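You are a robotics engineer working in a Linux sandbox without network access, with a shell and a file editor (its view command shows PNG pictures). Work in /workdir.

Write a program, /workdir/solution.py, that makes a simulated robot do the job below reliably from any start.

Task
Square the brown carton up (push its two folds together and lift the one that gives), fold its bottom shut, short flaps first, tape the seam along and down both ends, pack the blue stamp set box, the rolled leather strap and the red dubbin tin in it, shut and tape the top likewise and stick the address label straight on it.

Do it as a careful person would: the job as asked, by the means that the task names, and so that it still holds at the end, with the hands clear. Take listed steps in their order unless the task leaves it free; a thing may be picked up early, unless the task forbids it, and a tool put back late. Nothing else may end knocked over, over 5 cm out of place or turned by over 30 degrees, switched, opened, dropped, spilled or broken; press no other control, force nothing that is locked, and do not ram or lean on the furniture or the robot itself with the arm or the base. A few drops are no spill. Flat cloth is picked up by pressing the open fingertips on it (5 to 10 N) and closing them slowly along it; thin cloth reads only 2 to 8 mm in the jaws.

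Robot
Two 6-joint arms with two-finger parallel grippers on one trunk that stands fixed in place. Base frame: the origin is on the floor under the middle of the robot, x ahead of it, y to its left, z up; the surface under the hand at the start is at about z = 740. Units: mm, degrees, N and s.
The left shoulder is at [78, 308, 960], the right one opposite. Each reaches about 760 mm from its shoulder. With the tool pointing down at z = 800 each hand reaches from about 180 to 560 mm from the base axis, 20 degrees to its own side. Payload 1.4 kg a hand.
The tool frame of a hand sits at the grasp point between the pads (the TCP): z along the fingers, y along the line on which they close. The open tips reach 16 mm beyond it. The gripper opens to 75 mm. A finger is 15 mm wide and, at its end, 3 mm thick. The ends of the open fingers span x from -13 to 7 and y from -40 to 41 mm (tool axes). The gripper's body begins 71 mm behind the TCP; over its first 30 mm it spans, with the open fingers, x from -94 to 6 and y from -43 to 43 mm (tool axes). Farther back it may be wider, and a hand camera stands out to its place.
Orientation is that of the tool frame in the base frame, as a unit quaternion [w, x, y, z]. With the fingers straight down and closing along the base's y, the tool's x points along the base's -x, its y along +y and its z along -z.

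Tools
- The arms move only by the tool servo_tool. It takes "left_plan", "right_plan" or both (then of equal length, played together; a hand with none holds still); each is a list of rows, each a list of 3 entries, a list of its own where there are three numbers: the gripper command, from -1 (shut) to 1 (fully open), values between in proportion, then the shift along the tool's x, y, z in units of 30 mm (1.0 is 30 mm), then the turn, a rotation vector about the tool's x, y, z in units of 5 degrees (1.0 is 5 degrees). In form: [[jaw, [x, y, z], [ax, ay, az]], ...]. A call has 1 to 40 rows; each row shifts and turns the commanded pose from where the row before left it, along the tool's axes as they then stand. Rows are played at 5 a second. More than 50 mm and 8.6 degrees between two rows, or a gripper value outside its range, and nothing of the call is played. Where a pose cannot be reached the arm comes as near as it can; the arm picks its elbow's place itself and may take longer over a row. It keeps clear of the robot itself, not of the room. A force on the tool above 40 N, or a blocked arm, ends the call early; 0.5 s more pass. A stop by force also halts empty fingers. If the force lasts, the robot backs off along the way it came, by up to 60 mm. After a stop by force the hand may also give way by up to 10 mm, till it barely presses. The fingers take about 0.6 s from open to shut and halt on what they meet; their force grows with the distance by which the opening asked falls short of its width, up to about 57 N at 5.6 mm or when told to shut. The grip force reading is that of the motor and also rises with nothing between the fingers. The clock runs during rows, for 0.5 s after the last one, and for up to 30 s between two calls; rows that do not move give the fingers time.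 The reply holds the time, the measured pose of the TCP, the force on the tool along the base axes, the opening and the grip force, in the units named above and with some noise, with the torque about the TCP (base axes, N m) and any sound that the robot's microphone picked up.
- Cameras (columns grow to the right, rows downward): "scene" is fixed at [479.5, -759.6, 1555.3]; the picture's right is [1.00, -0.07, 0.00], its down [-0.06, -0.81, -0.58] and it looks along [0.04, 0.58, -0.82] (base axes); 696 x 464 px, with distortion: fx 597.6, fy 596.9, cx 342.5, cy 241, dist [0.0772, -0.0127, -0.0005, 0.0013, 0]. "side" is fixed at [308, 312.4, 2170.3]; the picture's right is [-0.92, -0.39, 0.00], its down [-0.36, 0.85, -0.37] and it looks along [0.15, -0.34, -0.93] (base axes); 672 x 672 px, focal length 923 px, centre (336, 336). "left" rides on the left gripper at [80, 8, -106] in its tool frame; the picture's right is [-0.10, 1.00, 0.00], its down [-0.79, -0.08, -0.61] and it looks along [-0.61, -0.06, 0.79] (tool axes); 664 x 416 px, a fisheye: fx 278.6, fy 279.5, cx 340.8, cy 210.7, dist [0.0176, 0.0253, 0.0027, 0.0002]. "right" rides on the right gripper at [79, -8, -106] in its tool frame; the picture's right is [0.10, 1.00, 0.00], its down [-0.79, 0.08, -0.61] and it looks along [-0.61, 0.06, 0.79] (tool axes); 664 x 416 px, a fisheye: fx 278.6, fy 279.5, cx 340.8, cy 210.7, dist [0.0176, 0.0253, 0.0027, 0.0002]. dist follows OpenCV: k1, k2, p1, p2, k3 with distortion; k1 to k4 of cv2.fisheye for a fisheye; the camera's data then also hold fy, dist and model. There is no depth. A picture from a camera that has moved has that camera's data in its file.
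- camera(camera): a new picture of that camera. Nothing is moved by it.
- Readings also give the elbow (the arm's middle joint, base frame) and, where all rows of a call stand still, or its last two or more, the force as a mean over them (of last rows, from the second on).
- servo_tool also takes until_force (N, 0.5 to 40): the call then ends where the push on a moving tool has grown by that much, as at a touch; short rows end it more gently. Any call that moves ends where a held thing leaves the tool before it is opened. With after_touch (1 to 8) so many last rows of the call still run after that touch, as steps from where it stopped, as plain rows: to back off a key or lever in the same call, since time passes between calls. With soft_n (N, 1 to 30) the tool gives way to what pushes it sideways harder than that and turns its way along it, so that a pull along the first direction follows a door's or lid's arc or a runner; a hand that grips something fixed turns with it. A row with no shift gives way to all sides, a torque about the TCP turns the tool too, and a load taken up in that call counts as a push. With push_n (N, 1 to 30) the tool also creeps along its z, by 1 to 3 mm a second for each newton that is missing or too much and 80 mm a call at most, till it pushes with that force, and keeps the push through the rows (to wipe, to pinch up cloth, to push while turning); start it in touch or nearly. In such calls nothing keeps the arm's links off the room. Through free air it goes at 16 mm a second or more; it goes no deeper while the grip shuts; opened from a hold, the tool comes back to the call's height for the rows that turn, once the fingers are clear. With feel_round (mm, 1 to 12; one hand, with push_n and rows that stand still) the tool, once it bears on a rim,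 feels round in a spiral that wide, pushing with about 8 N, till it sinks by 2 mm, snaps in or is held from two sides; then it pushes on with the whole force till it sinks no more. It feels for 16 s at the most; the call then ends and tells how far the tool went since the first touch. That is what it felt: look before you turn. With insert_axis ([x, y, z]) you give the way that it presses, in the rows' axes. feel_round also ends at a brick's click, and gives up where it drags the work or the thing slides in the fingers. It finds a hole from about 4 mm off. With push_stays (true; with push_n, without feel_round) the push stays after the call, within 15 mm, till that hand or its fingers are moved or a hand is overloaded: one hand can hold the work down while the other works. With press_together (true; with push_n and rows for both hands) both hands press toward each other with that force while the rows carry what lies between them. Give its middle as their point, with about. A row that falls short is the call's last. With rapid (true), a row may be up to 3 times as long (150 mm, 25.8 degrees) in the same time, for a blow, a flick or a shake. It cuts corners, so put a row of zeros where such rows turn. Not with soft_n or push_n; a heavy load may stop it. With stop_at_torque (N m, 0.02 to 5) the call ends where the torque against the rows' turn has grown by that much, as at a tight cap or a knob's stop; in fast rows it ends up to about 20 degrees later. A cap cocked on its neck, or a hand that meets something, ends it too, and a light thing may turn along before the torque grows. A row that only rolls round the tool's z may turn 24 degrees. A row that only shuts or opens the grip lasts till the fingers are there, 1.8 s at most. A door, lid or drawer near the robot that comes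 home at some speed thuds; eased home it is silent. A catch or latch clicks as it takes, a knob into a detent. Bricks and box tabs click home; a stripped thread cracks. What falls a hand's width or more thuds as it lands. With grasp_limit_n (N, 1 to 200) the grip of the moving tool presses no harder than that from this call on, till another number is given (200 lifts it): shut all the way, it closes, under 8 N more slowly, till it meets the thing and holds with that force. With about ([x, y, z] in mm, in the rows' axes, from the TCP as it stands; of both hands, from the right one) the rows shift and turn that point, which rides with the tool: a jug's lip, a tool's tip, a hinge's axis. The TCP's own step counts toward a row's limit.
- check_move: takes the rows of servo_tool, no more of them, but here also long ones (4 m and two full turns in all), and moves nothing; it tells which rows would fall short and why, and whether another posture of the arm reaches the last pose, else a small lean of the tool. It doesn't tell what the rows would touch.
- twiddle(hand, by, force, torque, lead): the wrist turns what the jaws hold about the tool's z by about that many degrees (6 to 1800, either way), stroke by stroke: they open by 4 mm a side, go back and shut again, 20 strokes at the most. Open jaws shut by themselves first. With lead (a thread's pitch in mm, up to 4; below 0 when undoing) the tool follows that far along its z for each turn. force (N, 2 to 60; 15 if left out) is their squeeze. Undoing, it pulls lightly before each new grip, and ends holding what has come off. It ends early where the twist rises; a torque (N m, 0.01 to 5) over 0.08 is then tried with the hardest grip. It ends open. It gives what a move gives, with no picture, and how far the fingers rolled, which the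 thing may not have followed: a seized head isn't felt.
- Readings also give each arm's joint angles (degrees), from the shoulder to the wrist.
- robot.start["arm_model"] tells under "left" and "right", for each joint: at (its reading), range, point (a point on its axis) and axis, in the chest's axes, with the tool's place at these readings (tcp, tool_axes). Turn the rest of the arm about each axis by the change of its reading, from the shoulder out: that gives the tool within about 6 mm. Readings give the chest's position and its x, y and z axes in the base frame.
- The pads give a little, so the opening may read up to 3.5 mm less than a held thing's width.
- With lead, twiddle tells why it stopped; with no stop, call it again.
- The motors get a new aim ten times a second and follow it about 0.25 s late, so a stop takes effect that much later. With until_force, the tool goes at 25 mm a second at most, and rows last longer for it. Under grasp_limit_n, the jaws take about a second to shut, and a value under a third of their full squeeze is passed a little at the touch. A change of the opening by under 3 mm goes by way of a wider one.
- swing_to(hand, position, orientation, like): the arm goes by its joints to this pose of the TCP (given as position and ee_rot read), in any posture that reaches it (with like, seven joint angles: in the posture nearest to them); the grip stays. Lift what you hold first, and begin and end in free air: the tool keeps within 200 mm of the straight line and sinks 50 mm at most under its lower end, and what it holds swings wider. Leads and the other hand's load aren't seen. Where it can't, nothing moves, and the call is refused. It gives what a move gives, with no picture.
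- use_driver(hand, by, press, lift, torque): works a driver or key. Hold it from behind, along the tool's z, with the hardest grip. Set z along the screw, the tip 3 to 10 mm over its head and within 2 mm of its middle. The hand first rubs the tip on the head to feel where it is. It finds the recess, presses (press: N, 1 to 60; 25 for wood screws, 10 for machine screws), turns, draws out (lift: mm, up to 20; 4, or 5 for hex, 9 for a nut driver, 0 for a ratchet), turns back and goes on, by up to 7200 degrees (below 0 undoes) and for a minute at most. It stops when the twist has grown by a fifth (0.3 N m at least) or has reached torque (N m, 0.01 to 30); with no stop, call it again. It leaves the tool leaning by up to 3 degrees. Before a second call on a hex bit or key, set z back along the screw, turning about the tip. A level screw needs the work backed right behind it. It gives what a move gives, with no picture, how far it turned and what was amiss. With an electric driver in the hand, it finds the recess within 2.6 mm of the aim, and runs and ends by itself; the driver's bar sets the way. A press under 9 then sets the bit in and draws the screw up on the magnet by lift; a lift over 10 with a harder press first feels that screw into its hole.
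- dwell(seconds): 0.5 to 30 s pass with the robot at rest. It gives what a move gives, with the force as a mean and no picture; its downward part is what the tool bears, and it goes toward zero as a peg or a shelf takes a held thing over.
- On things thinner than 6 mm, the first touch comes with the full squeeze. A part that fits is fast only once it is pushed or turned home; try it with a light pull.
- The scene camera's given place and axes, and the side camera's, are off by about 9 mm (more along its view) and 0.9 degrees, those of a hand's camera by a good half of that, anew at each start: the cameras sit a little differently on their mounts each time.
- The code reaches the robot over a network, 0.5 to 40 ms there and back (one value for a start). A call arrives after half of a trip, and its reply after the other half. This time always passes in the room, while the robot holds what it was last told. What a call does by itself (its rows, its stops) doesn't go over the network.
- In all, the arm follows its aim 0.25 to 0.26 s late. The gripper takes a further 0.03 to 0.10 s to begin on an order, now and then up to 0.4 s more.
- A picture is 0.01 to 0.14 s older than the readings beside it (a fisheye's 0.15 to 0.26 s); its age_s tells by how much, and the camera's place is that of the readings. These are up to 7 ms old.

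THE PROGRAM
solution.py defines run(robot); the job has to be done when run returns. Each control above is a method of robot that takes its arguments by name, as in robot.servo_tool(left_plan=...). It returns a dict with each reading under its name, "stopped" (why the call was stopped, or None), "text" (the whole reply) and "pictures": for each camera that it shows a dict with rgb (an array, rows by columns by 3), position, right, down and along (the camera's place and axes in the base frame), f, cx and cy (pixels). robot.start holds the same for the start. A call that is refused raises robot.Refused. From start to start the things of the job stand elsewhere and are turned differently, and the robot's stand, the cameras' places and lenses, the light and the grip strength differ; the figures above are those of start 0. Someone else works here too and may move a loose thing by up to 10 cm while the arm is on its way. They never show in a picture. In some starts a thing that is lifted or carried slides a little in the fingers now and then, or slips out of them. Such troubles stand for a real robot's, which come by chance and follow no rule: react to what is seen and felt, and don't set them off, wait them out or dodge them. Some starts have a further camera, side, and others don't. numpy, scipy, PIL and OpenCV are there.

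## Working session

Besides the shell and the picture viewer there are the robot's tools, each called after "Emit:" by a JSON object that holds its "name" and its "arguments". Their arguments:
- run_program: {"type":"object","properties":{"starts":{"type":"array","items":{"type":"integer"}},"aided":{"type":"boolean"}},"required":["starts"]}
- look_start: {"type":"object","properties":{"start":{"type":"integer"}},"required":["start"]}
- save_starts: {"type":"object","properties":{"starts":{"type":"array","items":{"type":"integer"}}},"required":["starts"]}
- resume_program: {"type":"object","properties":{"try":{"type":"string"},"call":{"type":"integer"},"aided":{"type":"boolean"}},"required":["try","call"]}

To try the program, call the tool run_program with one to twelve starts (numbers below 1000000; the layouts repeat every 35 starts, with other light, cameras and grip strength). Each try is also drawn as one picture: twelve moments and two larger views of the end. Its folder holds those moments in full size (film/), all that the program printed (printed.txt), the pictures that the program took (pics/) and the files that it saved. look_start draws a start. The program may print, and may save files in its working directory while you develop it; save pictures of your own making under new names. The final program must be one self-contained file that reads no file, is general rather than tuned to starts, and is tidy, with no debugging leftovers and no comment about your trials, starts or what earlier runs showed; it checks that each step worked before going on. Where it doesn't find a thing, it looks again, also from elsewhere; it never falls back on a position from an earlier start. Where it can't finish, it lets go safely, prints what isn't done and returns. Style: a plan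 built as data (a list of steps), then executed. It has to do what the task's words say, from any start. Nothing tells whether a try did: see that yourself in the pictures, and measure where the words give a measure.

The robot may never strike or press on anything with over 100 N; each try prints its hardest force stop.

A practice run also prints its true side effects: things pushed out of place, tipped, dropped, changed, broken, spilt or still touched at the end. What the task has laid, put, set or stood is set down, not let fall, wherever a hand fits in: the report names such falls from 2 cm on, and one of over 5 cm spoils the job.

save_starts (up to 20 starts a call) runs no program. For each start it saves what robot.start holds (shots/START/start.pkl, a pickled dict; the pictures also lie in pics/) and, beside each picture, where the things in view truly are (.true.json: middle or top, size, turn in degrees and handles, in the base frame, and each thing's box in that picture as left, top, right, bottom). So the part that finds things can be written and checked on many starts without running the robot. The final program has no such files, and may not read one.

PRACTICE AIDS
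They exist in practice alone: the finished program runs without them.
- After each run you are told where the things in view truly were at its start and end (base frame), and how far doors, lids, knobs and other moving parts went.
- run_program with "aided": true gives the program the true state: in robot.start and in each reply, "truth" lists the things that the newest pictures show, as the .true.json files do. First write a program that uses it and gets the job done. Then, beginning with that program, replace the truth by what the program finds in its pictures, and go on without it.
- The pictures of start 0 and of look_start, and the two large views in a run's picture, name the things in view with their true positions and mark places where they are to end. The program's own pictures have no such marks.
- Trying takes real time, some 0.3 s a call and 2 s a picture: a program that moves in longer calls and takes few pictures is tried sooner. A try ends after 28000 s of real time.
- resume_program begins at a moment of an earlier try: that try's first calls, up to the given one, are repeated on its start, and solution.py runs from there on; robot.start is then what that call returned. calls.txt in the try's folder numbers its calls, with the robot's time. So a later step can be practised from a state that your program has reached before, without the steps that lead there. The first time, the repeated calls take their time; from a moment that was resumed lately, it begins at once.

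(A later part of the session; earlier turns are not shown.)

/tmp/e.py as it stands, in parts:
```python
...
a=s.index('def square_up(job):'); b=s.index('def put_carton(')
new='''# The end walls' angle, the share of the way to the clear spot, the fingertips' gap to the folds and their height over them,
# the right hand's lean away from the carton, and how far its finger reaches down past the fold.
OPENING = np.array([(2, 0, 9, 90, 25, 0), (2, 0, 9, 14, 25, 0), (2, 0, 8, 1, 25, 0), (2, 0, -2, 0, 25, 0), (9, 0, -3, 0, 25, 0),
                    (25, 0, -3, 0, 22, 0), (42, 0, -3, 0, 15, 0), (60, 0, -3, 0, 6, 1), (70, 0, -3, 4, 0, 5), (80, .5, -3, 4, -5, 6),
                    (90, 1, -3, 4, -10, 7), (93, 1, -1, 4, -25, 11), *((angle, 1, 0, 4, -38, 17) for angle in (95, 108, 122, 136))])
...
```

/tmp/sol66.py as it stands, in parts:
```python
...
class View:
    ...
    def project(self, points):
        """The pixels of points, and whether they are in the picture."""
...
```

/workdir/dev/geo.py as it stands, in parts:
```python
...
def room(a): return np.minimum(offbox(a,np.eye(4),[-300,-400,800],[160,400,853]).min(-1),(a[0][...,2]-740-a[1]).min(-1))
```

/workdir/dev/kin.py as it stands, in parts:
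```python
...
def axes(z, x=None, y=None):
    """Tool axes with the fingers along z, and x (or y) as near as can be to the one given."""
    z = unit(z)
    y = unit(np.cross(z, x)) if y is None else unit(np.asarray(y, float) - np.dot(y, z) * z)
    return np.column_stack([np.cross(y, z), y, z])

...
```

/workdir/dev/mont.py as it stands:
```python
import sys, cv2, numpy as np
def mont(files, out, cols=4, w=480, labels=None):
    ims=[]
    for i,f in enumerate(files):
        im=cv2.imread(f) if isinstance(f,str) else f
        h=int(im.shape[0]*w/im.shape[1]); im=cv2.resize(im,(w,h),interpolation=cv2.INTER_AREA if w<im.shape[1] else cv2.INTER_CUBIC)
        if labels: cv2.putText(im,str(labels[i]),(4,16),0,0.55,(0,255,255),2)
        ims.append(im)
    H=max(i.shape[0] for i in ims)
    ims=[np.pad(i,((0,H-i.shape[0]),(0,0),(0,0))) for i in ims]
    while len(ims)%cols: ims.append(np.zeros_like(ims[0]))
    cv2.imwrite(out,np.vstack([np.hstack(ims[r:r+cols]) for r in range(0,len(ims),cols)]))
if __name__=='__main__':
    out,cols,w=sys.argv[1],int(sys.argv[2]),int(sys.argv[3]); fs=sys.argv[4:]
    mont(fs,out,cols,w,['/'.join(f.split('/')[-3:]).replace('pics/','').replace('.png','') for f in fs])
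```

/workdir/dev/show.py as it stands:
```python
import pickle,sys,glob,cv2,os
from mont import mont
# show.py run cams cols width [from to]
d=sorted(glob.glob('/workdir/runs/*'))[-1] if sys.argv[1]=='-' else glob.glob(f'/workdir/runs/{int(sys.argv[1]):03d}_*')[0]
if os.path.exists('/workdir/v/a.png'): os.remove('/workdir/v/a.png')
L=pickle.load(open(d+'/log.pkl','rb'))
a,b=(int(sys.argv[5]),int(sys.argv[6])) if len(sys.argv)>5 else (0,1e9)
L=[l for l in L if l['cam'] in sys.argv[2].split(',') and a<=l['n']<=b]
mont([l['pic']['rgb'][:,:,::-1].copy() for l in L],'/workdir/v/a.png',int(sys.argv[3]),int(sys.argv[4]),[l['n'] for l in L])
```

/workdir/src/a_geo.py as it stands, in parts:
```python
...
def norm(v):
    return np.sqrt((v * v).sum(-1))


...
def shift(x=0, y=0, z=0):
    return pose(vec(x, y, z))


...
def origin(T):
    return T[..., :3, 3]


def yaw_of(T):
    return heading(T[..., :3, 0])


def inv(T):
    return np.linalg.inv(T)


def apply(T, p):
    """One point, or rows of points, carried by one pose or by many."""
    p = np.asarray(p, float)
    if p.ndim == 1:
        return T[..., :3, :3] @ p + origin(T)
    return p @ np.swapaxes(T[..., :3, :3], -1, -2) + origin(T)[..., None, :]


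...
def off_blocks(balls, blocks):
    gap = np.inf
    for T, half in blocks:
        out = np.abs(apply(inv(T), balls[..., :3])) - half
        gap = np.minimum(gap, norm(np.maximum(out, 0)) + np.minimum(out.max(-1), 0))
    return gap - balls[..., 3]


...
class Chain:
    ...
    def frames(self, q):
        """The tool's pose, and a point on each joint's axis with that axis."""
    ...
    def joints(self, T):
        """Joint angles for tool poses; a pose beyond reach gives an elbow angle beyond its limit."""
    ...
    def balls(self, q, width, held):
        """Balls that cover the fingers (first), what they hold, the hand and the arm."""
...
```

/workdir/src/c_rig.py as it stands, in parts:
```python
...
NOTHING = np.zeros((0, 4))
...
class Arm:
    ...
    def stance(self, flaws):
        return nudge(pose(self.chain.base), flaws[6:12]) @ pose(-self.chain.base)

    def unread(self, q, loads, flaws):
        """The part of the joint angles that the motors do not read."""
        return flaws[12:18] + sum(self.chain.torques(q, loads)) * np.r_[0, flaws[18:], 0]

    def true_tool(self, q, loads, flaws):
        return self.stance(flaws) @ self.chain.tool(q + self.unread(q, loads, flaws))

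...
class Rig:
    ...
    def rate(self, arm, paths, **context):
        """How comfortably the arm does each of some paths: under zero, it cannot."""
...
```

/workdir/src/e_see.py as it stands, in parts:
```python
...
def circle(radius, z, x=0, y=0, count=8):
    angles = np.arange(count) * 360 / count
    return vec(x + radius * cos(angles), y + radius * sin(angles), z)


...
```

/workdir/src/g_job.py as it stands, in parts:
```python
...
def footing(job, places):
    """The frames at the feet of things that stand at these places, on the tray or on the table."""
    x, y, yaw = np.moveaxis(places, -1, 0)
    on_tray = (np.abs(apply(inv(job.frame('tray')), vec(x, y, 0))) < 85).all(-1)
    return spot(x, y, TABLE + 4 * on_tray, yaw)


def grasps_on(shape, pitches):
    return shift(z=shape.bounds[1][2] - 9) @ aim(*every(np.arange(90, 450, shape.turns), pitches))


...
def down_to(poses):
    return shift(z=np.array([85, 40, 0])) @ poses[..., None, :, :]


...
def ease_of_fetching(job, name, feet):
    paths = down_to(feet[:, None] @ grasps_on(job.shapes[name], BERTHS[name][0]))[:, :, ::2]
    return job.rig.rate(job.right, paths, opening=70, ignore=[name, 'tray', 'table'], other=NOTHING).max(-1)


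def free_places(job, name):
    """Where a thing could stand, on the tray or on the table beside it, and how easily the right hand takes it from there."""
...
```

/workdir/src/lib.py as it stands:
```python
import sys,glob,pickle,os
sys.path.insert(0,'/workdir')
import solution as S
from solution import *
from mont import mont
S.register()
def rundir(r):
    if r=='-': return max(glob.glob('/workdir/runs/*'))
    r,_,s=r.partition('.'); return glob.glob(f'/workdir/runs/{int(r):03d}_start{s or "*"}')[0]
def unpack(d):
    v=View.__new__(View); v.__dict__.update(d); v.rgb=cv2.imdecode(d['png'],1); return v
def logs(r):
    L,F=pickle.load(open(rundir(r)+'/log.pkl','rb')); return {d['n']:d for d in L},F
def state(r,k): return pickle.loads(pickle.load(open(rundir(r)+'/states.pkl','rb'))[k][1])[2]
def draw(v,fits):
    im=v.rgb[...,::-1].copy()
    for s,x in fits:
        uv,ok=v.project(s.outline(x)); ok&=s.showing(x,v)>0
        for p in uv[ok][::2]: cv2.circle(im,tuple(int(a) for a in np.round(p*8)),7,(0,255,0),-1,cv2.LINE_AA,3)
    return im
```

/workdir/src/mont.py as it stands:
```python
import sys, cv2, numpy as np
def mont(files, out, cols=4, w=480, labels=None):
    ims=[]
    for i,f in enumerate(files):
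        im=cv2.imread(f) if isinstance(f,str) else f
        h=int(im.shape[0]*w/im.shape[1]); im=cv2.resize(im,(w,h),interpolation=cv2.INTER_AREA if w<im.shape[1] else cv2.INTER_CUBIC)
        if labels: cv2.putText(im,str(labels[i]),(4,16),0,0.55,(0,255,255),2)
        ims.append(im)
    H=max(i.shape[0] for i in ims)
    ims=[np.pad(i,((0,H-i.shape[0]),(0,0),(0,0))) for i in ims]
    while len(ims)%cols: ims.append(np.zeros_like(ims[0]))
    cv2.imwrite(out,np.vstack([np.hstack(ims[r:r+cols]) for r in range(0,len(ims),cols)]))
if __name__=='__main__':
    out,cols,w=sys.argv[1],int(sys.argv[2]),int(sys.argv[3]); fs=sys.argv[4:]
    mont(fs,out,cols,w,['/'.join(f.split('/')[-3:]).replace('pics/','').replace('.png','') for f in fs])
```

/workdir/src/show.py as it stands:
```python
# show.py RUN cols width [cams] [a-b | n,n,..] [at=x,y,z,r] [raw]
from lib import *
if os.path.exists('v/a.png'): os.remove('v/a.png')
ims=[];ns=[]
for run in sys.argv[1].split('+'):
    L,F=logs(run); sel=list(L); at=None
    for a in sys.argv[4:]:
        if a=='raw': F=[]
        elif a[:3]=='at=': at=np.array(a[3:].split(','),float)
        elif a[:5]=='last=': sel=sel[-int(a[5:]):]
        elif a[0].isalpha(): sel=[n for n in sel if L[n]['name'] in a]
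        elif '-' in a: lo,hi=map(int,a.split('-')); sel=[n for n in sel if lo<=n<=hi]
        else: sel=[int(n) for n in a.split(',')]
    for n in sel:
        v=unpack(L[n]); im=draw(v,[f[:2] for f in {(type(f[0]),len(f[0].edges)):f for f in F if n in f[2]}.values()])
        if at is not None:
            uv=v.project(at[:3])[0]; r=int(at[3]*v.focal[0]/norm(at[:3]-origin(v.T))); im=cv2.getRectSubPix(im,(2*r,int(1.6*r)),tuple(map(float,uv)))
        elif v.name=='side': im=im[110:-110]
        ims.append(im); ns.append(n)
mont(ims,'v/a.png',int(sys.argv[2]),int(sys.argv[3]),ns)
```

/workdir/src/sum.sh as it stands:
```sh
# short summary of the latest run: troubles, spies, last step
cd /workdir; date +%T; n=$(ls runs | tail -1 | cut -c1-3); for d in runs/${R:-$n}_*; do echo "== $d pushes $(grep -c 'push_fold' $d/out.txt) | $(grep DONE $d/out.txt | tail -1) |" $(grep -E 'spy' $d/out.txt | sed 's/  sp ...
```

```bash
cd /workdir; sh src/sum.sh
```

```text
04:59:20
== runs/077_start21 pushes 2 | DONE 7 stand the carton upright call 319 t=453 | rips 12 0; tape 1,1,1,1,1,1 1,1,1,1,1,1;
24:  see 82 carton 475,-283,15,9,-1,4,3,-6 ev 41 NO | 476,-295,742 y-76 t0 lw=86
166:Could not pack the stamp set box: the right hand has no room to work.
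169:Could not pack the stamp set box: the left hand has no room to work.
172:Could not pack the stamp set box: the left hand has no room to work.
175:Could not pack the stamp set box: the left hand has no room to work.
178:Could not pack the stamp set box: the left hand has no room to work.
181:FAIL 395 Failed('gave up') ['require:25']
== runs/077_start28 pushes 12 | DONE 11 fold the top shut call 630 t=835 | rips 12 0; tape 1,1,1,1,1,1 1,1,1,1,1,1; p 150; p 75; p 0; p 86; rips 11 0; tape 1,1,1,1,1,1 1,1,1,1,1,0;
25:    91 STOP stopped in row 5 (right hand): the arm was blocked (hand on something outside); the commanded pose is now the measured one
27:Could not square the carton up: the move was stopped: stopped in row 5 (right hand): the arm was blocked (hand on something outside); the commanded
58:    174 STOP stopped in row 4 (right hand): the arm was blocked (hand on something outside); the commanded pose is now the measured one
60:Could not square the carton up: the move was stopped: stopped in row 4 (right hand): the arm was blocked (hand on something outside); the commanded
239:    529 STOP stopped in row 6 (right hand): the held thing left the tool; the commanded pose is now the measured one
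241:Could not pack the dubbin tin: the move was stopped: stopped in row 6 (right hand): the held thing left the tool; the commanded pose is now the me
299:    647 STOP stopped in row 9 (right hand): the held thing left the tool; the commanded pose is now the measured one
300:Could not tape the top: the move was stopped: stopped in row 9 (right hand): the held thing left the tool; the commanded pose is now the measured 
== runs/077_start3 pushes 2 | DONE 19 take the hands clear call 702 t=969 | rips 12 0; tape 1,1,1,0,0,1 1,1,1,0,0,1; p 178; p 59; p 44; rips 12 0; tape 1,1,1,0,0,1 1,1,1,0,0,1; label 0.97 -3,1,1,0,0,-1;
== runs/077_start8 pushes 2 | DONE 19 take the hands clear call 691 t=962 | rips 11 0; tape 1,1,1,1,1,1 1,1,1,1,1,1; p 173; p 75; p 72; rips 13 0; tape 1,1,0,0,1,1 1,1,0,0,1,1; label 0.96 -1,-3,1,0,0,0;
231:    480 STOP stopped in row 2 (left hand): the held thing left the tool; the commanded pose is now the measured one
246:Could not tape the top: the carton has slid out of reach.
```

```bash
cd /workdir; sed -n 146,181p runs/077_start21/out.txt | cut -c1-170; echo; grep -nE "Could|FAIL|STOP|heard|DONE|see.*gun" runs/077_start28/out.txt | sed -n '14,80p' | cut -c1-150
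```

```text
    335 set_down l e-2,1,-1,1,0,-1 F-1,1,-3 w50/17
    337 feel_down l e1,-2,1,0,0,-1 F0,0,-3 w50/18
    338 feel_down l e1,-3,-2,0,0,-1 F-1,2,-3 w50/17
    339 set_down l e1,-1,-1,0,0,0 F-1,1,-3 w50/17
    340 feel_down l e1,0,0,0,0,0 F2,-1,-2 w50/17
    341 feel_down l e4,-4,2,-1,-1,0 F0,0,-1 w50/17
    342 feel_down l e7,-11,6,-3,-2,-1 F-2,2,0 w50/17
    343 feel_down l e4,-8,3,-2,-1,0 F0,1,-1 w50/17
    344 set_down l e0,1,0,0,0,0 F1,-2,-3 w50/17
    345 feel_down l e3,-4,3,-1,-1,0 F0,1,-1 w50/18
    346 feel_down l e8,-13,5,-3,-2,0 F0,-2,0 w50/17
    347 feel_down l e7,-11,2,-3,-2,0 F2,-2,0 w50/18
    348 set_down l e1,-2,0,-1,-1,0 F0,0,-4 w50/18
    350 feel_down l e2,-3,5,-1,0,0 F0,0,-1 w50/17
    351 feel_down l e7,-9,7,-2,-2,0 F0,0,1 w50/18
    352 feel_down l e11,-17,11,-4,-3,0 F-2,2,2 w50/18
    353 feel_down l e8,-14,8,-3,-2,0 F2,-1,0 w50/18
    354 set_down l e7,-10,9,-2,-2,0 F1,0,1 w61/0
    355 set_down l e-1,0,-1,0,0,0 F2,-3,0 w61/0
  see 361 stamp set box 436,-96,115 ev 50,94 75,94 
Could not pack the stamp set box: the right hand has no room to work.
    363 withdraw r e0,-1,-1,0,0,-1 F0,1,-1 w60/0
    366 withdraw l e-1,-2,-1,0,0,1 F-2,0,-1 w61/0
Could not pack the stamp set box: the left hand has no room to work.
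    370 withdraw r e0,0,0,0,0,-1 F-1,1,-1 w60/0
    373 withdraw l e-2,-1,-2,0,0,0 F-2,-1,-1 w61/0
Could not pack the stamp set box: the left hand has no room to work.
    377 withdraw r e0,-2,0,0,0,0 F-1,0,-1 w60/0
    380 withdraw l e-2,-1,-3,0,0,0 F-1,1,-1 w61/0
Could not pack the stamp set box: the left hand has no room to work.
    384 withdraw r e-2,0,1,0,0,0 F-1,1,0 w60/0
    387 withdraw l e-2,-2,-1,0,0,0 F-2,-1,-1 w61/0
Could not pack the stamp set box: the left hand has no room to work.
    391 withdraw r e0,0,0,0,0,0 F-1,1,-1 w60/0
    394 withdraw l e-3,0,-1,0,0,0 F-1,-1,-2 w61/0
FAIL 395 Failed('gave up') ['require:25']

166:    376 heard snap
179:DONE 5 tape the bottom call 393 t=528
190:DONE 6 lay the carton on its side call 425 t=568
201:DONE 7 stand the carton upright call 457 t=605
217:DONE 8 pack the stamp set box call 486 t=646
234:DONE 9 pack the leather strap call 516 t=688
239:    529 STOP stopped in row 6 (right hand): the held thing left the tool; the commanded pose is now the measured one
241:Could not pack the dubbin tin: the move was stopped: stopped in row 6 (right hand): the held thing left the tool; the commanded pose is now the me
265:DONE 10 pack the dubbin tin call 576 t=768
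293:DONE 11 fold the top shut call 630 t=835
295:  see 640 tape gun 411,-559,40 ev 97,98 
299:    647 STOP stopped in row 9 (right hand): the held thing left the tool; the commanded pose is now the measured one
300:Could not tape the top: the move was stopped: stopped in row 9 (right hand): the held thing left the tool; the commanded pose is now the measured 
303:  see 658 tape gun 504,-561,61 ev 22,34 18,63 9,59 2,24 NO
304:  see 658 tape gun 503,-579,52 ev 98,98 
305:  see 663 tape gun 504,-578,52 ev 87,98 
313:  see 678 tape gun 416,-565,42 ev 78,98 
318:  see 699 tape gun 414,-566,42 ev 97,98 
328:    714 heard snap, rip
353:Could not tape the top: the tape gun is caught.
354:    739 heard snap
365:  see 769 tape gun 416,-566,39 ev 97,94 
374:    783 heard snap, rip
401:    809 heard snap
413:Could not tape the top: the tape does not cover the seam and both ends.
420:  see 851 tape gun 408,-566,39 ev 97,94 
426:Could not tape the top: the right hand cannot reach.
437:  see 892 tape gun 406,-567,37 ev 97,98 
445:    905 heard snap, rip
470:Could not tape the top: the tape gun is caught.
471:    930 heard snap
478:FAIL 939 Failed('gave up') ['require:25']
```

```bash
cd /workdir; sed -n 319,413p runs/077_start28/out.txt | cut -c1-110 | sed 's/   */ /g'; python3 src/show.py 77.21 2 660 356-362
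```

```text
 701 take_gun r e-11,4,-4,1,3,-2 F-1,0,0 w60/0
 704 take_gun r e2,-1,0,0,0,0 F-1,0,1 w22/50
 705 take_gun r eR0,0,1 F1,1,-5 w22/50
 held 708 [-0.9 -1.2 0.1 0. 1. 0. ]
 709 press r eR-3,1,-9 F4,-4,-4 w22/50
 710 settle r eR0,-3,-2 F3,-3,-4 w22/50
 711 settle r eR0,-7,0 F-1,1,-4 w22/50
 712 settle r eR0,-3,-2 F4,-3,-5 w22/50
 713 press r eR0,4,-2 F7,-8,-5 w22/50
 714 heard snap, rip
 714 press r eR1,2,0 F3,-6,-6 w22/50
 715 press r eR2,2,-2 F2,-4,-6 w22/50
 716 press r eR1,5,1 F0,0,-4 w22/50
 717 press r eR1,2,-5 F4,-4,-4 w22/50
 718 settle r eR1,-7,1 F2,-1,-5 w22/50
 719 settle r eR-1,-1,-2 F4,-2,-3 w22/50
 720 press r eR-1,0,-5 F4,-2,-4 w22/50
 721 settle r eR-1,-1,0 F4,-3,-3 w22/50
 722 press r eR-1,2,0 F3,-2,3 w22/50
 723 press r eR1,-8,-1 F2,-2,5 w22/50
 724 press r eR1,-8,-1 F3,-1,5 w22/50
 725 press r eR1,-1,-1 F3,-1,3 w22/50
 726 tape_seam l e-1,8,-11,3,1,1 F-2,3,0 w0/38
 727 tape_seam l e-10,8,-5,1,4,-1 F-2,8,25 w0/38
 728 press r eR-2,-4,-2 F3,0,4 w22/50
 729 press r eR-4,-2,-3 F-1,0,6 w22/50
 730 press r eR-5,2,-9 F-4,2,3 w22/50
 731 press r eR-5,9,-13 F0,0,-3 w22/50
 732 press r eR5,2,1 F0,-1,-3 w22/50
 733 press r eR4,2,1 F0,-1,-3 w22/51
 734 settle r eR-3,-1,-3 F0,1,-5 w22/50
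 735 settle r eR0,-2,4 F-1,-1,-4 w22/50
 736 press r eR2,-12,17 F-2,6,-1 w22/50
 737 press r eR-14,-44,42 F-1,1,3 w22/50
Could not tape the top: the tape gun is caught.
 739 heard snap
 739 withdraw r eR12,-9,12 F0,0,-6 w22/50
 741 settle r eR0,3,0 F-1,3,-4 w22/50
 742 lay_gun r eR-2,2,0 F0,1,-2 w22/50
 743 lay_gun r e0,0,0,1,-1,-1 F0,0,1 w50/0
 744 lay_gun r e-2,4,0,1,0,0 F-1,0,-2 w50/0
 747 withdraw l e-2,4,-11,2,2,0 F0,0,-2 w0/38
 see 755 carton 494,-274,39,-1,58,91,52,85 ev 46 | 556,-215,792 y-50 t90
 758 hold_flap l e-2,4,-4,1,1,0 F0,1,1 w75/0
 759 hold_flap l e0,3,0,0,0,1 F-1,0,17 w75/0
 see 764 carton 493,-275,39,-2,91,90,90,90 ev 58 | 556,-215,792 y-50 t90
 see 769 tape gun 416,-566,39 ev 97,94 
 771 take_gun r e-11,4,-3,1,3,-2 F0,1,1 w60/0
 774 take_gun r e1,0,-1,0,0,1 F0,-1,1 w22/50
 775 take_gun r eR0,2,-1 F0,0,-6 w22/50
 held 778 [-0.1 -0.8 0. 0. 0.7 0. ]
 779 press r eR-2,1,-8 F5,-4,-4 w22/50
 780 settle r eR-1,-4,-3 F2,-2,-5 w22/50
 781 settle r eR-1,-1,-1 F5,-4,-4 w22/50
 782 press r eR-1,4,0 F7,-8,-4 w22/50
 783 heard snap, rip
 783 press r eR1,2,-2 F4,-6,-7 w22/50
 784 press r eR2,2,-1 F2,-4,-6 w22/50
 785 press r eR1,7,2 F4,-3,-2 w22/50
 786 press r eR0,-1,-4 F4,-2,-3 w22/50
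 787 settle r eR0,0,-1 F5,-3,-3 w22/50
 788 settle r eR-1,0,-1 F3,-3,-3 w22/50
 789 press r eR0,0,-4 F4,-4,-3 w22/50
 790 settle r eR0,-2,0 F4,-2,-3 w22/50
 791 press r eR-2,1,0 F2,-2,2 w22/50
 792 press r eR1,-9,-1 F2,-1,4 w22/50
 793 press r eR2,-9,-2 F2,-2,5 w22/50
 794 press r eR1,-1,-2 F2,-2,4 w22/50
 795 tape_seam l e-2,8,-12,3,1,1 F-2,2,1 w0/36
 796 tape_seam l e-10,8,-5,1,5,-1 F-4,8,24 w0/35
 797 press r eR-2,-4,-2 F2,-1,3 w22/50
 798 press r eR-4,-3,-3 F0,-2,5 w22/50
 799 press r eR-4,-7,-2 F0,0,5 w22/50
 800 press r eR-6,8,-13 F1,0,-2 w22/50
 801 press r eR6,2,3 F0,0,-2 w22/50
 802 press r eR4,1,2 F0,0,-3 w22/50
 803 settle r eR-3,0,-2 F1,1,-5 w22/50
 804 settle r eR2,-1,4 F0,0,-2 w22/50
 805 press r eR3,-11,17 F-2,3,-2 w22/50
 806 press r eR17,-13,38 F-7,5,6 w22/50
 807 press r eR29,-15,57 F-9,7,10 w22/50
 808 press r eR48,-15,56 F-5,4,5 w22/50
 809 heard snap
 809 press r eR32,-3,29 F-6,3,1 w22/50
 810 press r eR9,-2,9 F0,0,-5 w22/49
 811 press r eR13,-3,9 F0,0,-6 w22/50
 812 tape_seam l e-5,8,-14,3,3,0 F0,0,0 w0/35
 814 settle r eR0,2,0 F-2,2,-3 w22/50
 815 lay_gun r eR-1,2,0 F-1,0,-3 w22/49
 816 lay_gun r e0,1,1,1,-1,-2 F0,1,0 w50/0
 817 lay_gun r e-3,5,0,1,0,0 F0,0,-1 w50/0
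 spy rips 11 0
 see 824 carton 493,-274,39,-1,90,94,90,87 ev 56 | 556,-216,792 y-50 t90
 spy tape 1,1,1,1,1,1 1,1,1,1,1,0
Could not tape the top: the tape does not cover the seam and both ends.
```

View /workdir/v/a.png

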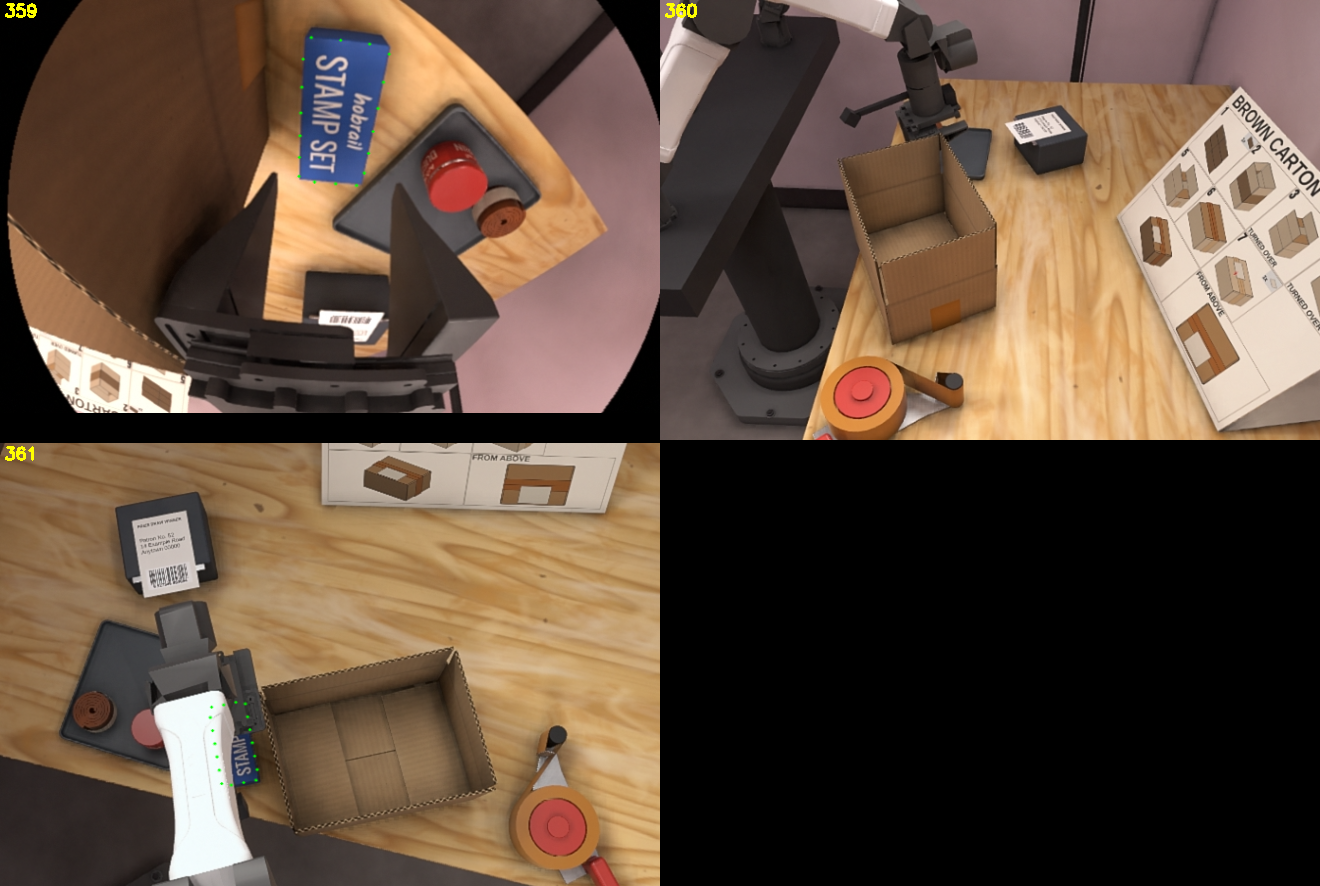

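```bash
cd /workdir; sed -n 136,146p runs/077_start21/out.txt | cut -c1-170; cat src/lib.py; cat > /tmp/t5.py <<'E'
import sys; sys.path.insert(0,'/workdir/src')
from lib import *
from h_plan import *
job=state('77.21',8); rig=job.rig
print({k:np.round(v) for k,v in job.places.items()})
name='stamp set box'
print('fetch',ease_of_fetching(job,name,footing(job,job.places[name][None])))
feet,ease=free_places(job,name); print(len(feet),(ease>2).sum(),(ease>-4).sum())
for f,e in list(zip(feet[ease>2],ease[ease>2]))[:40]: 
    r=[rig.rate(job.left, down_to(f @ grasps_on(job.shapes[name], p)), opening=64, ignore=[name,'tray','table'],other=NOTHING).max() for p in (0,15,-15,30)]
    print(np.round(origin(f)),round(yaw_of(f)),round(e,1),np.round(r))
E
python3 /tmp/t5.py
```

```text
    309 carry_car l e-4,3,-4,1,1,0 F-7,17,5 w75/0 r e-4,2,2,1,0,1 F6,-14,5 w74/0
    310 carry_car l e-2,0,-3,0,0,1 F2,-2,-1 w75/0 r e-3,0,0,0,0,1 F-5,2,0 w75/0
    311 carry_car l e-2,1,-3,0,1,1 F2,-1,-2 w75/0 r e0,0,1,0,0,1 F-4,3,0 w75/0
  see 318 carton 464,-274,27,-1,2,3,-5,0 ev 29 53  | 540,-238,792 y-63 t90 lw=87
DONE 7 stand the carton upright call 319 t=453
  see 325 stamp set box 520,55,-2 ev 73,96 
    327 pick l e-2,1,-1,0,0,1 F0,1,1 w70/0
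    329 pick l e1,1,-2,0,0,1 F0,0,0 w70/0
    331 pick l e1,0,-2,0,0,0 F3,-1,2 w50/17
    332 pick l e-4,3,-4,1,1,0 F4,-1,-2 w50/17
    335 set_down l e-2,1,-1,1,0,-1 F-1,1,-3 w50/17
import sys,glob,pickle,os
sys.path.insert(0,'/workdir')
import solution as S
from solution import *
from mont import mont
S.register()
def rundir(r):
    if r=='-': return max(glob.glob('/workdir/runs/*'))
    r,_,s=r.partition('.'); return glob.glob(f'/workdir/runs/{int(r):03d}_start{s or "*"}')[0]
def unpack(d):
    v=View.__new__(View); v.__dict__.update(d); v.rgb=cv2.imdecode(d['png'],1); return v
def logs(r):
    L,F=pickle.load(open(rundir(r)+'/log.pkl','rb')); return {d['n']:d for d in L},F
def state(r,k): return pickle.loads(pickle.load(open(rundir(r)+'/states.pkl','rb'))[k][1])[2]
def draw(v,fits):
    im=v.rgb[...,::-1].copy()
    for s,x in fits:
        uv,ok=v.project(s.outline(x)); ok&=s.showing(x,v)>0
        for p in uv[ok][::2]: cv2.circle(im,tuple(int(a) for a in np.round(p*8)),7,(0,255,0),-1,cv2.LINE_AA,3)
    return im
{'flat carton': array([ 530., -218.,  -11.]), 'tape gun': array([ 407., -567.,   42.]), 'label': array([665.,  60.,  25.]), 'tray': array([475.,  60.,  -3.]), 'stamp set box': array([520.,  56.,  -2.]), 'dubbin tin': array([430.,  20.,   0.]), 'leather strap': array([435., 106.,   0.]), 'carton': array([ 464., -274.,   27.,   -1.,    2.,    3.,   -5.,    0.])}
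fetch [-121.1]
70 13 26
[415. -87. 740.] 147 8.5 [  -0. -122.    4.   -8.]
[427. -88. 740.] 147 2.3 [-122. -122.    3. -108.]
[427. -78. 740.] 117 5.1 [   0. -122.    9.    8.]
[428. -68. 740.] 102 5.4 [-2. 11.  3.  9.]
[428. -58. 740.] 87 5.5 [-122.    4. -122.    8.]
[440. -69. 740.] 102 4.8 [-104. -112.    2.    7.]
[440. -59. 740.] 87 3.9 [-122.    9. -122.    6.]
[452. -69. 740.] 102 2.9 [-105. -122.    0.    3.]
[452. -59. 740.] 87 2.2 [-122. -105. -122.    5.]
[464. -60. 740.] 87 5.5 [-122. -122. -122.    8.]
[475. -81. 740.] 117 2.5 [-122. -122. -122. -122.]
[476. -61. 740.] 87 3.7 [-122. -122. -122.    3.]
[487. -81. 740.] 57 5.2 [-122. -122. -122.  -12.]
```

```bash
cd /workdir; grep -n "def balls" -B32 -A22 src/a_geo.py | cut -c1-190 | sed -n 1,75p; grep -n "^HAND\|^FINGER\|^FURN" -A4 src/a_geo.py | cut -c1-200; sed -n 213,265p src/e_see.py
```

```text
184-        return wrist @ turn(X, q[..., 5]) @ turn(Y, 90) @ pose(-self.wrist), origin(links), axes
185-
186-    def tool(self, q):
187-        return self.frames(q)[0]
188-
189-    def joints(self, T):
190-        """Joint angles for tool poses; a pose beyond reach gives an elbow angle beyond its limit."""
191-        w = apply(T, self.wrist) - self.base
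192-        azimuth = heading(w)
193-        R = turn(Z, -azimuth) @ T
194-        pitch = -heading(R[..., :3:2, 2])
195-        arm = vec(w[..., 2] + self.link * sin(pitch), norm(w[..., :2]) - self.link * cos(pitch) - self.offset)
196-        a, b = self.upper, self.fore
197-        bend = np.degrees(np.arccos(np.clip((norm(arm) ** 2 - a * a - b * b) / (2 * a * b), -1, 1)))
198-        lift = heading(arm) - heading(vec(a + b * cos(bend), b * sin(bend)))
199-        return vec(azimuth, lift, bend - self.crank, wrap(pitch - lift - bend + self.crank),
200-                   np.degrees(np.arcsin(np.clip(R[..., 1, 2], -1, 1))), heading(R[..., 1, 1::-1]))
201-
202-    def slack(self, q):
203-        """Degrees left to the nearest joint limit or to a nearly stretched elbow."""
204-        return np.minimum(np.minimum(q - self.limits[0], self.limits[1] - q).min(-1), q[..., 2] + self.crank - 12)
205-
206-    def torques(self, q, loads=()):
207-        """Joint torques (N m) of the arm's own weight, and of forces at points of the tool."""
208-        T, at, axes = self.frames(q)
209-
210-        def moment(place, force, last=6):
211-            return np.cross(axes, place[..., None, :] - at) @ force / 1000 * (np.arange(6) < last)
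212-        own = (moment(at[..., 1:3, :].mean(-2), -14 * Z, 2) + moment(at[..., 2:4, :].mean(-2), -10 * Z, 3)
213-               + moment(at[..., 4, :], -5 * Z, 4) + moment(apply(T, (-44, 0, -110)), -9 * Z))
214-        return own, sum((moment(apply(T, point), force) for force, point in loads), 0 * own)
215-
216:    def balls(self, q, width, held):
217-        """Balls that cover the fingers (first), what they hold, the hand and the arm."""
218-        T, at, _ = self.frames(q)
219-        fingers = FINGER_BALLS[:, :4] + np.outer(FINGER_BALLS[:, 4], [0, width / 2, 0, 0])
220-        t = np.linspace(0, 1, 6)[:, None]
221-        shoulder, elbow, knuckle, wrist = (at[..., k:k + 1, :] for k in range(1, 5))
222-        arm = np.concatenate([shoulder + (elbow - shoulder) * t[3:5], elbow + (knuckle - elbow) * t, wrist], -2)
223-        radii = np.broadcast_to(np.array([36, 36, 44, 36, 32, 30, 32, 40, 42.0])[:, None], arm.shape[:-1] + (1,))
224-        return np.concatenate([carry(T, np.r_[fingers, held, PALM_BALLS]), np.concatenate([arm, radii], -1)], -2)
141:FINGERTIP = np.array([-2.0, 0, 16])
142-BY_TIP = pose(-FINGERTIP)
143:FURNITURE = {'table': [block(np.eye(4), (150, -1000, 500), (1200, 1000, TABLE))],
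144-             'shelf': [block(np.eye(4), (-300, -400, 800), (160, 400, 853))],
145-             'shoulders': [block(shift(y=y), (0, -60, 853), (122, 60, 1005)) for y in (300, -300)],
146-             'board': [block(shift(690, 0, TABLE) @ turn(Y, 20), (0, -550, 0), (200, -40, 320))]}
147:FINGER_BALLS = np.array([(x, side * y, z, r, side) for x, y, z, r in (
148-    (-2, 0, 10, 6), (-9, 1, -8, 10), (-8, 5, -32, 13), (-35, 5, -32, 13), (-9, 11, -60, 15), (-45, 11, -60, 15), (-83, 11, -60, 15))
149-    for side in (1, -1)], float)
150-PALM_BALLS = np.array([(x, y, -82, 18) for x in (-14, -44, -74) for y in (26, -26)]
151-                      + [(x, y, -78, 9) for x in (-1, -87) for y in (36, -36)]
class Carton(Shape):
    """The opened carton, placed by (x, y, yaw, shear, and how far its far, left, near and right upper flaps are folded).

    Its frame lies amid the walls with y along the seam. It stands with one end up, or lies with its axis along x.
    Its other end, the lower or farther one, has straight flaps or is shut.
    """

    def __init__(self, lying, shut):
        self.lying, self.shut, self.marks = lying, shut, ()
        self.level = TABLE + (WIDE + 2 if lying else 53 if shut else 137)
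        self.halves = np.r_[vec(2, [LONG, WIDE] * 2, HINGES), vec(2, [LONG - 1, WIDE - 3] * 4, FLAP / 2)]
        rims = [rim(half[1] + 1, half[2], 2)[..., [2, 0, 1]] for half in self.halves]
        self.edges = np.concatenate(rims)
        self.owners = np.repeat(np.arange(12), [len(r) for r in rims])

    def parts(self, x):
        shear = x[..., 3:4]
        across = vec(cos(shear), -sin(shear), 0)
        middles = (WIDE - 2) * across * [[1], [0], [-1], [0]] + (LONG - 2) * Y * [[0], [1], [0], [-1]]
        frame = self.frame(x)[..., None, :, :]
        if self.lying:
            frame = frame @ shift(z=(WIDE - 2) * (cos(shear) - 1)) @ turn(Y, -90)
        walls = frame @ pose(middles) @ turn(Z, np.array([0, 90, 180, 270]) + heading(across) * [0, 1, 0, 1]) @ shift(2)
        upper = walls @ shift(z=HINGES) @ turn(Y, -x[..., 4:]) @ shift(z=FLAP / 2)
        lower = walls @ turn(X, 180) @ shift(z=HINGES) @ turn(Y, -90 * self.shut) @ shift(z=FLAP / 2)
        return np.concatenate([walls, upper, lower], -3)

    def blocks(self, x):
        return list(zip(self.parts(x), self.halves))

    def colour_fit(self, x, view):
        """How well the panels cover plain card. Shadows mislead it, so it only guides a wide search."""
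        T = self.parts(x)
        points = vec(0, *every((-0.7, 0, 0.7), (-0.45, 0.45))) * self.halves[:, None] @ np.swapaxes(T[..., :3, :3], -1, -2)
        return 80 * np.multiply(*view.sample(view.colours['card'], (points + origin(T)[..., None, :]).reshape(len(x), -1, 3))).mean(-1)

    def showing(self, x, view):
        """Which points no other panel hides. Straight creases and the edges within a shut end hardly show."""
        points, frames = self.outline(x).reshape(-1, 3), inv(self.parts(x))
        local, eye = apply(frames, points), apply(frames, origin(view.T))[:, None]
        t = local[..., :1] / (local[..., :1] - eye[..., :1] + 1e-9)
        through = (np.abs(local + t * (eye - local))[..., 1:] < self.halves[:, None, 1:] + 2).all(-1)
        behind = through & (t[..., 0] > 0) & (t[..., 0] < 1) & (np.abs(local[..., 0]) > 3)
        level = np.abs(np.diff(self.edges[:, :2, 2]))[:, 0] < 1e-6
        is_wall, outward = self.owners < 4, self.edges[:, 0, 2] > 0
        upper = np.where(is_wall, outward, self.owners < 8)
        fold = np.where(upper, x[4 + self.owners % 4], 90 * self.shut)
        crease = level & (is_wall & (fold < 25) | ~is_wall & ~outward)
        within = np.where(upper, min(x[4::2]) > 75, self.shut) & ~is_wall & ((self.owners % 2 == 1) | level & outward)
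        return ~behind.any(0).reshape(self.edges.shape[:2]) * ~(crease | within)[:, None] * 1.0


OPENED, BOTTOM_UP, ON_ITS_SIDE, UPRIGHT = Carton(True, False), Carton(False, False), Carton(True, True), Carton(False, True)
```

```bash
cd /workdir; sed -n 150,156p src/a_geo.py; cat > /tmp/t6.py <<'E'
import sys; sys.path.insert(0,'/workdir/src')
from lib import *
job=state('77.21',8); rig=job.rig
L,F=logs('77.21')
ims=[]
for n,box in ((360,(160,0,380,200)),(361,(120,170,340,370))):
    v=unpack(L[n]); k=3
    im=cv2.resize(v.rgb[...,::-1],None,fx=k,fy=k,interpolation=cv2.INTER_CUBIC)
    B=v.arms[:len(v.arms)//2]
    uv,ok=v.project(B[:,:3]); d=norm(B[:,:3]-origin(v.T))
    for p,r,dd in zip(uv[14:-9],B[14:-9,3],d[14:-9]): cv2.circle(im,tuple(int(a) for a in p*k),int(r*np.mean(v.focal)/dd*k),(0,255,0),1)
    ims.append(im[box[1]*k:box[3]*k,box[0]*k:box[2]*k])
cv2.imwrite('/workdir/v/a.png',np.hstack(ims))
v=unpack(L[359]); T=job.left.true_tool(*v.posture,job.left.flaws); print(np.round(T,2)[:3], np.round(T[:3,:3]*100))
for dz in (0,-45,-60,-85):
    b=job.left.balls(job.left.joints(shift(z=dz)@T),50); g=off_blocks(b,rig.room['carton']); print(dz,g.min(),g.argmin(),b[g.argmin()],apply(inv(shift(z=dz)@T),b[g.argmin(),:3]))
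E
python3 /tmp/t6.py
```

```text
PALM_BALLS = np.array([(x, y, -82, 18) for x in (-14, -44, -74) for y in (26, -26)]
                      + [(x, y, -78, 9) for x in (-1, -87) for y in (36, -36)]
                      + [(-44, 0, -125, 32), (80, 0, -115, 27), (30, 0, -105, 10)], float)


class Chain:
    """Kinematics of one arm, with joint angles counted from the posture in which the hand points straight ahead."""
[[ -0.9  -0.4   0.1 436.3]
 [ -0.4   0.9   0.1 502.1]
 [ -0.1  -0.   -1.  851. ]] [[-90. -42.  12.]
 [-42.  91.   5.]
 [-13.  -1. -99.]]
0 560.6098843353839 27 [ 170.6  359.9 1078.3   36. ] [ 269.1  -20.  -264. ]
-45 558.6655166298291 27 [ 176.7  363.2 1071.9   36. ] [ 257.3  -19.8 -301.4]
-60 557.8681326291872 27 [ 179.1  364.5 1069.1   36. ] [ 253.   -19.7 -313.1]
-85 556.408007017775 27 [ 183.4  366.9 1063.7   36. ] [ 245.6  -19.5 -331.9]
```

View /workdir/v/a.png

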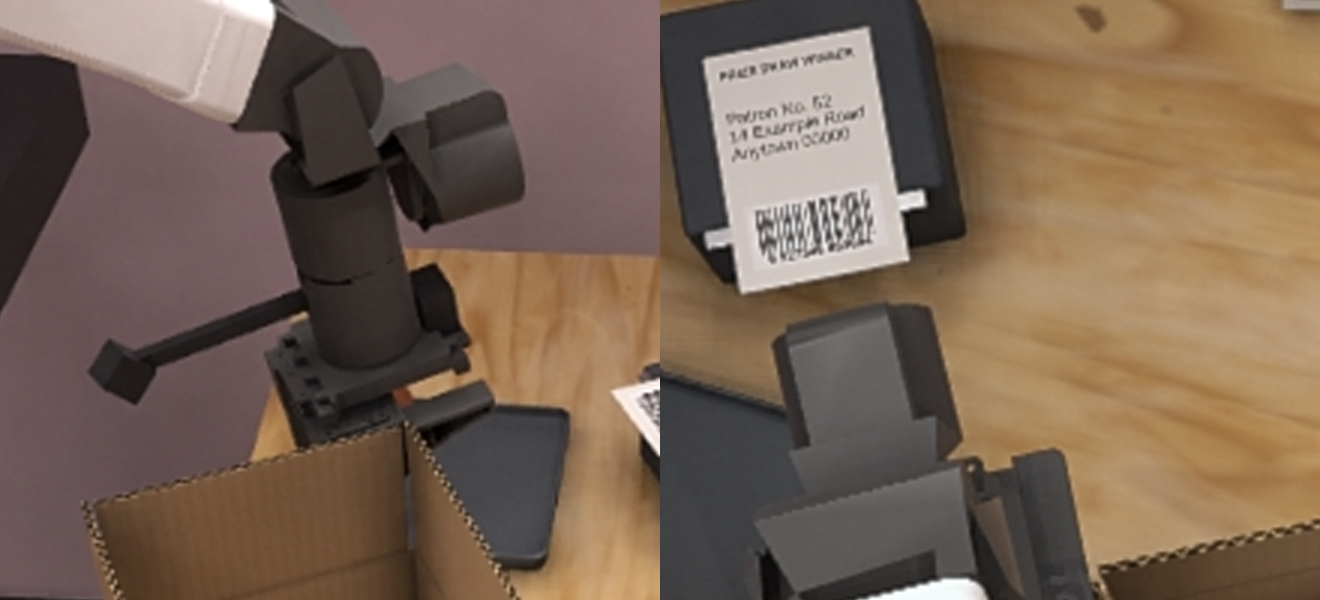

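```bash
cd /workdir; sed -n 172,185p src/a_geo.py; cat > /tmp/t6.py <<'E'
import sys; sys.path.insert(0,'/workdir/src')
from lib import *
job=state('77.21',8); rig=job.rig
L,F=logs('77.21')
ims=[]
a=job.right; q,loads=unpack(L[359]).posture
true=q+a.unread(q,loads,a.flaws); T,at,axes=a.chain.frames(true); S_=a.stance(a.flaws)
extra=np.array([np.r_[apply(S_,at[4]+d*axes[4]),r] for d,r in ((62,36),)]); print(axes[4])
for n,box in ((360,(160,0,380,200)),(361,(90,140,310,340))):
    v=unpack(L[n]); k=3
    im=cv2.resize(v.rgb[...,::-1],None,fx=k,fy=k,interpolation=cv2.INTER_CUBIC)
    for B,c in ((v.arms[-15:],(0,255,0)),(extra,(0,0,255))):
      uv,ok=v.project(B[:,:3]); d=norm(B[:,:3]-origin(v.T))
      for p,r,dd in zip(uv,B[:,3],d): cv2.circle(im,tuple(int(a) for a in p*k),int(r*np.mean(v.focal)/dd*k),c,1)
    ims.append(im[box[1]*k:box[3]*k,box[0]*k:box[2]*k])
cv2.imwrite('/workdir/v/a.png',np.hstack(ims))
E
python3 /tmp/t6.py
```

```text
        self.crank = 90 - heading((p[3] - p[2])[::2])
        self.wrist = apply(turn(Y, -90), [p[4, 0], p[5, 1], p[5, 2]] - apply(T, model['tcp']))

    def frames(self, q):
        """The tool's pose, and a point on each joint's axis with that axis."""
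        column = pose(self.base) @ turn(Z, q[..., 0])
        shoulder = column @ shift(self.offset) @ turn(Y, q[..., 1])
        elbow = shoulder @ shift(z=self.upper) @ turn(Y, q[..., 2] + self.crank)
        knuckle = elbow @ shift(z=self.fore) @ turn(Y, q[..., 3] - self.crank)
        wrist = knuckle @ shift(self.link) @ turn(Z, q[..., 4])
        links = np.stack([column, shoulder, elbow, knuckle, wrist, wrist], -3)
        axes = np.einsum('...jab,jb->...ja', links[..., :3, :3], np.array([Z, Y, Y, Y, Z, X]))
        return wrist @ turn(X, q[..., 5]) @ turn(Y, 90) @ pose(-self.wrist), origin(links), axes

[0.9 0.5 0.1]
```

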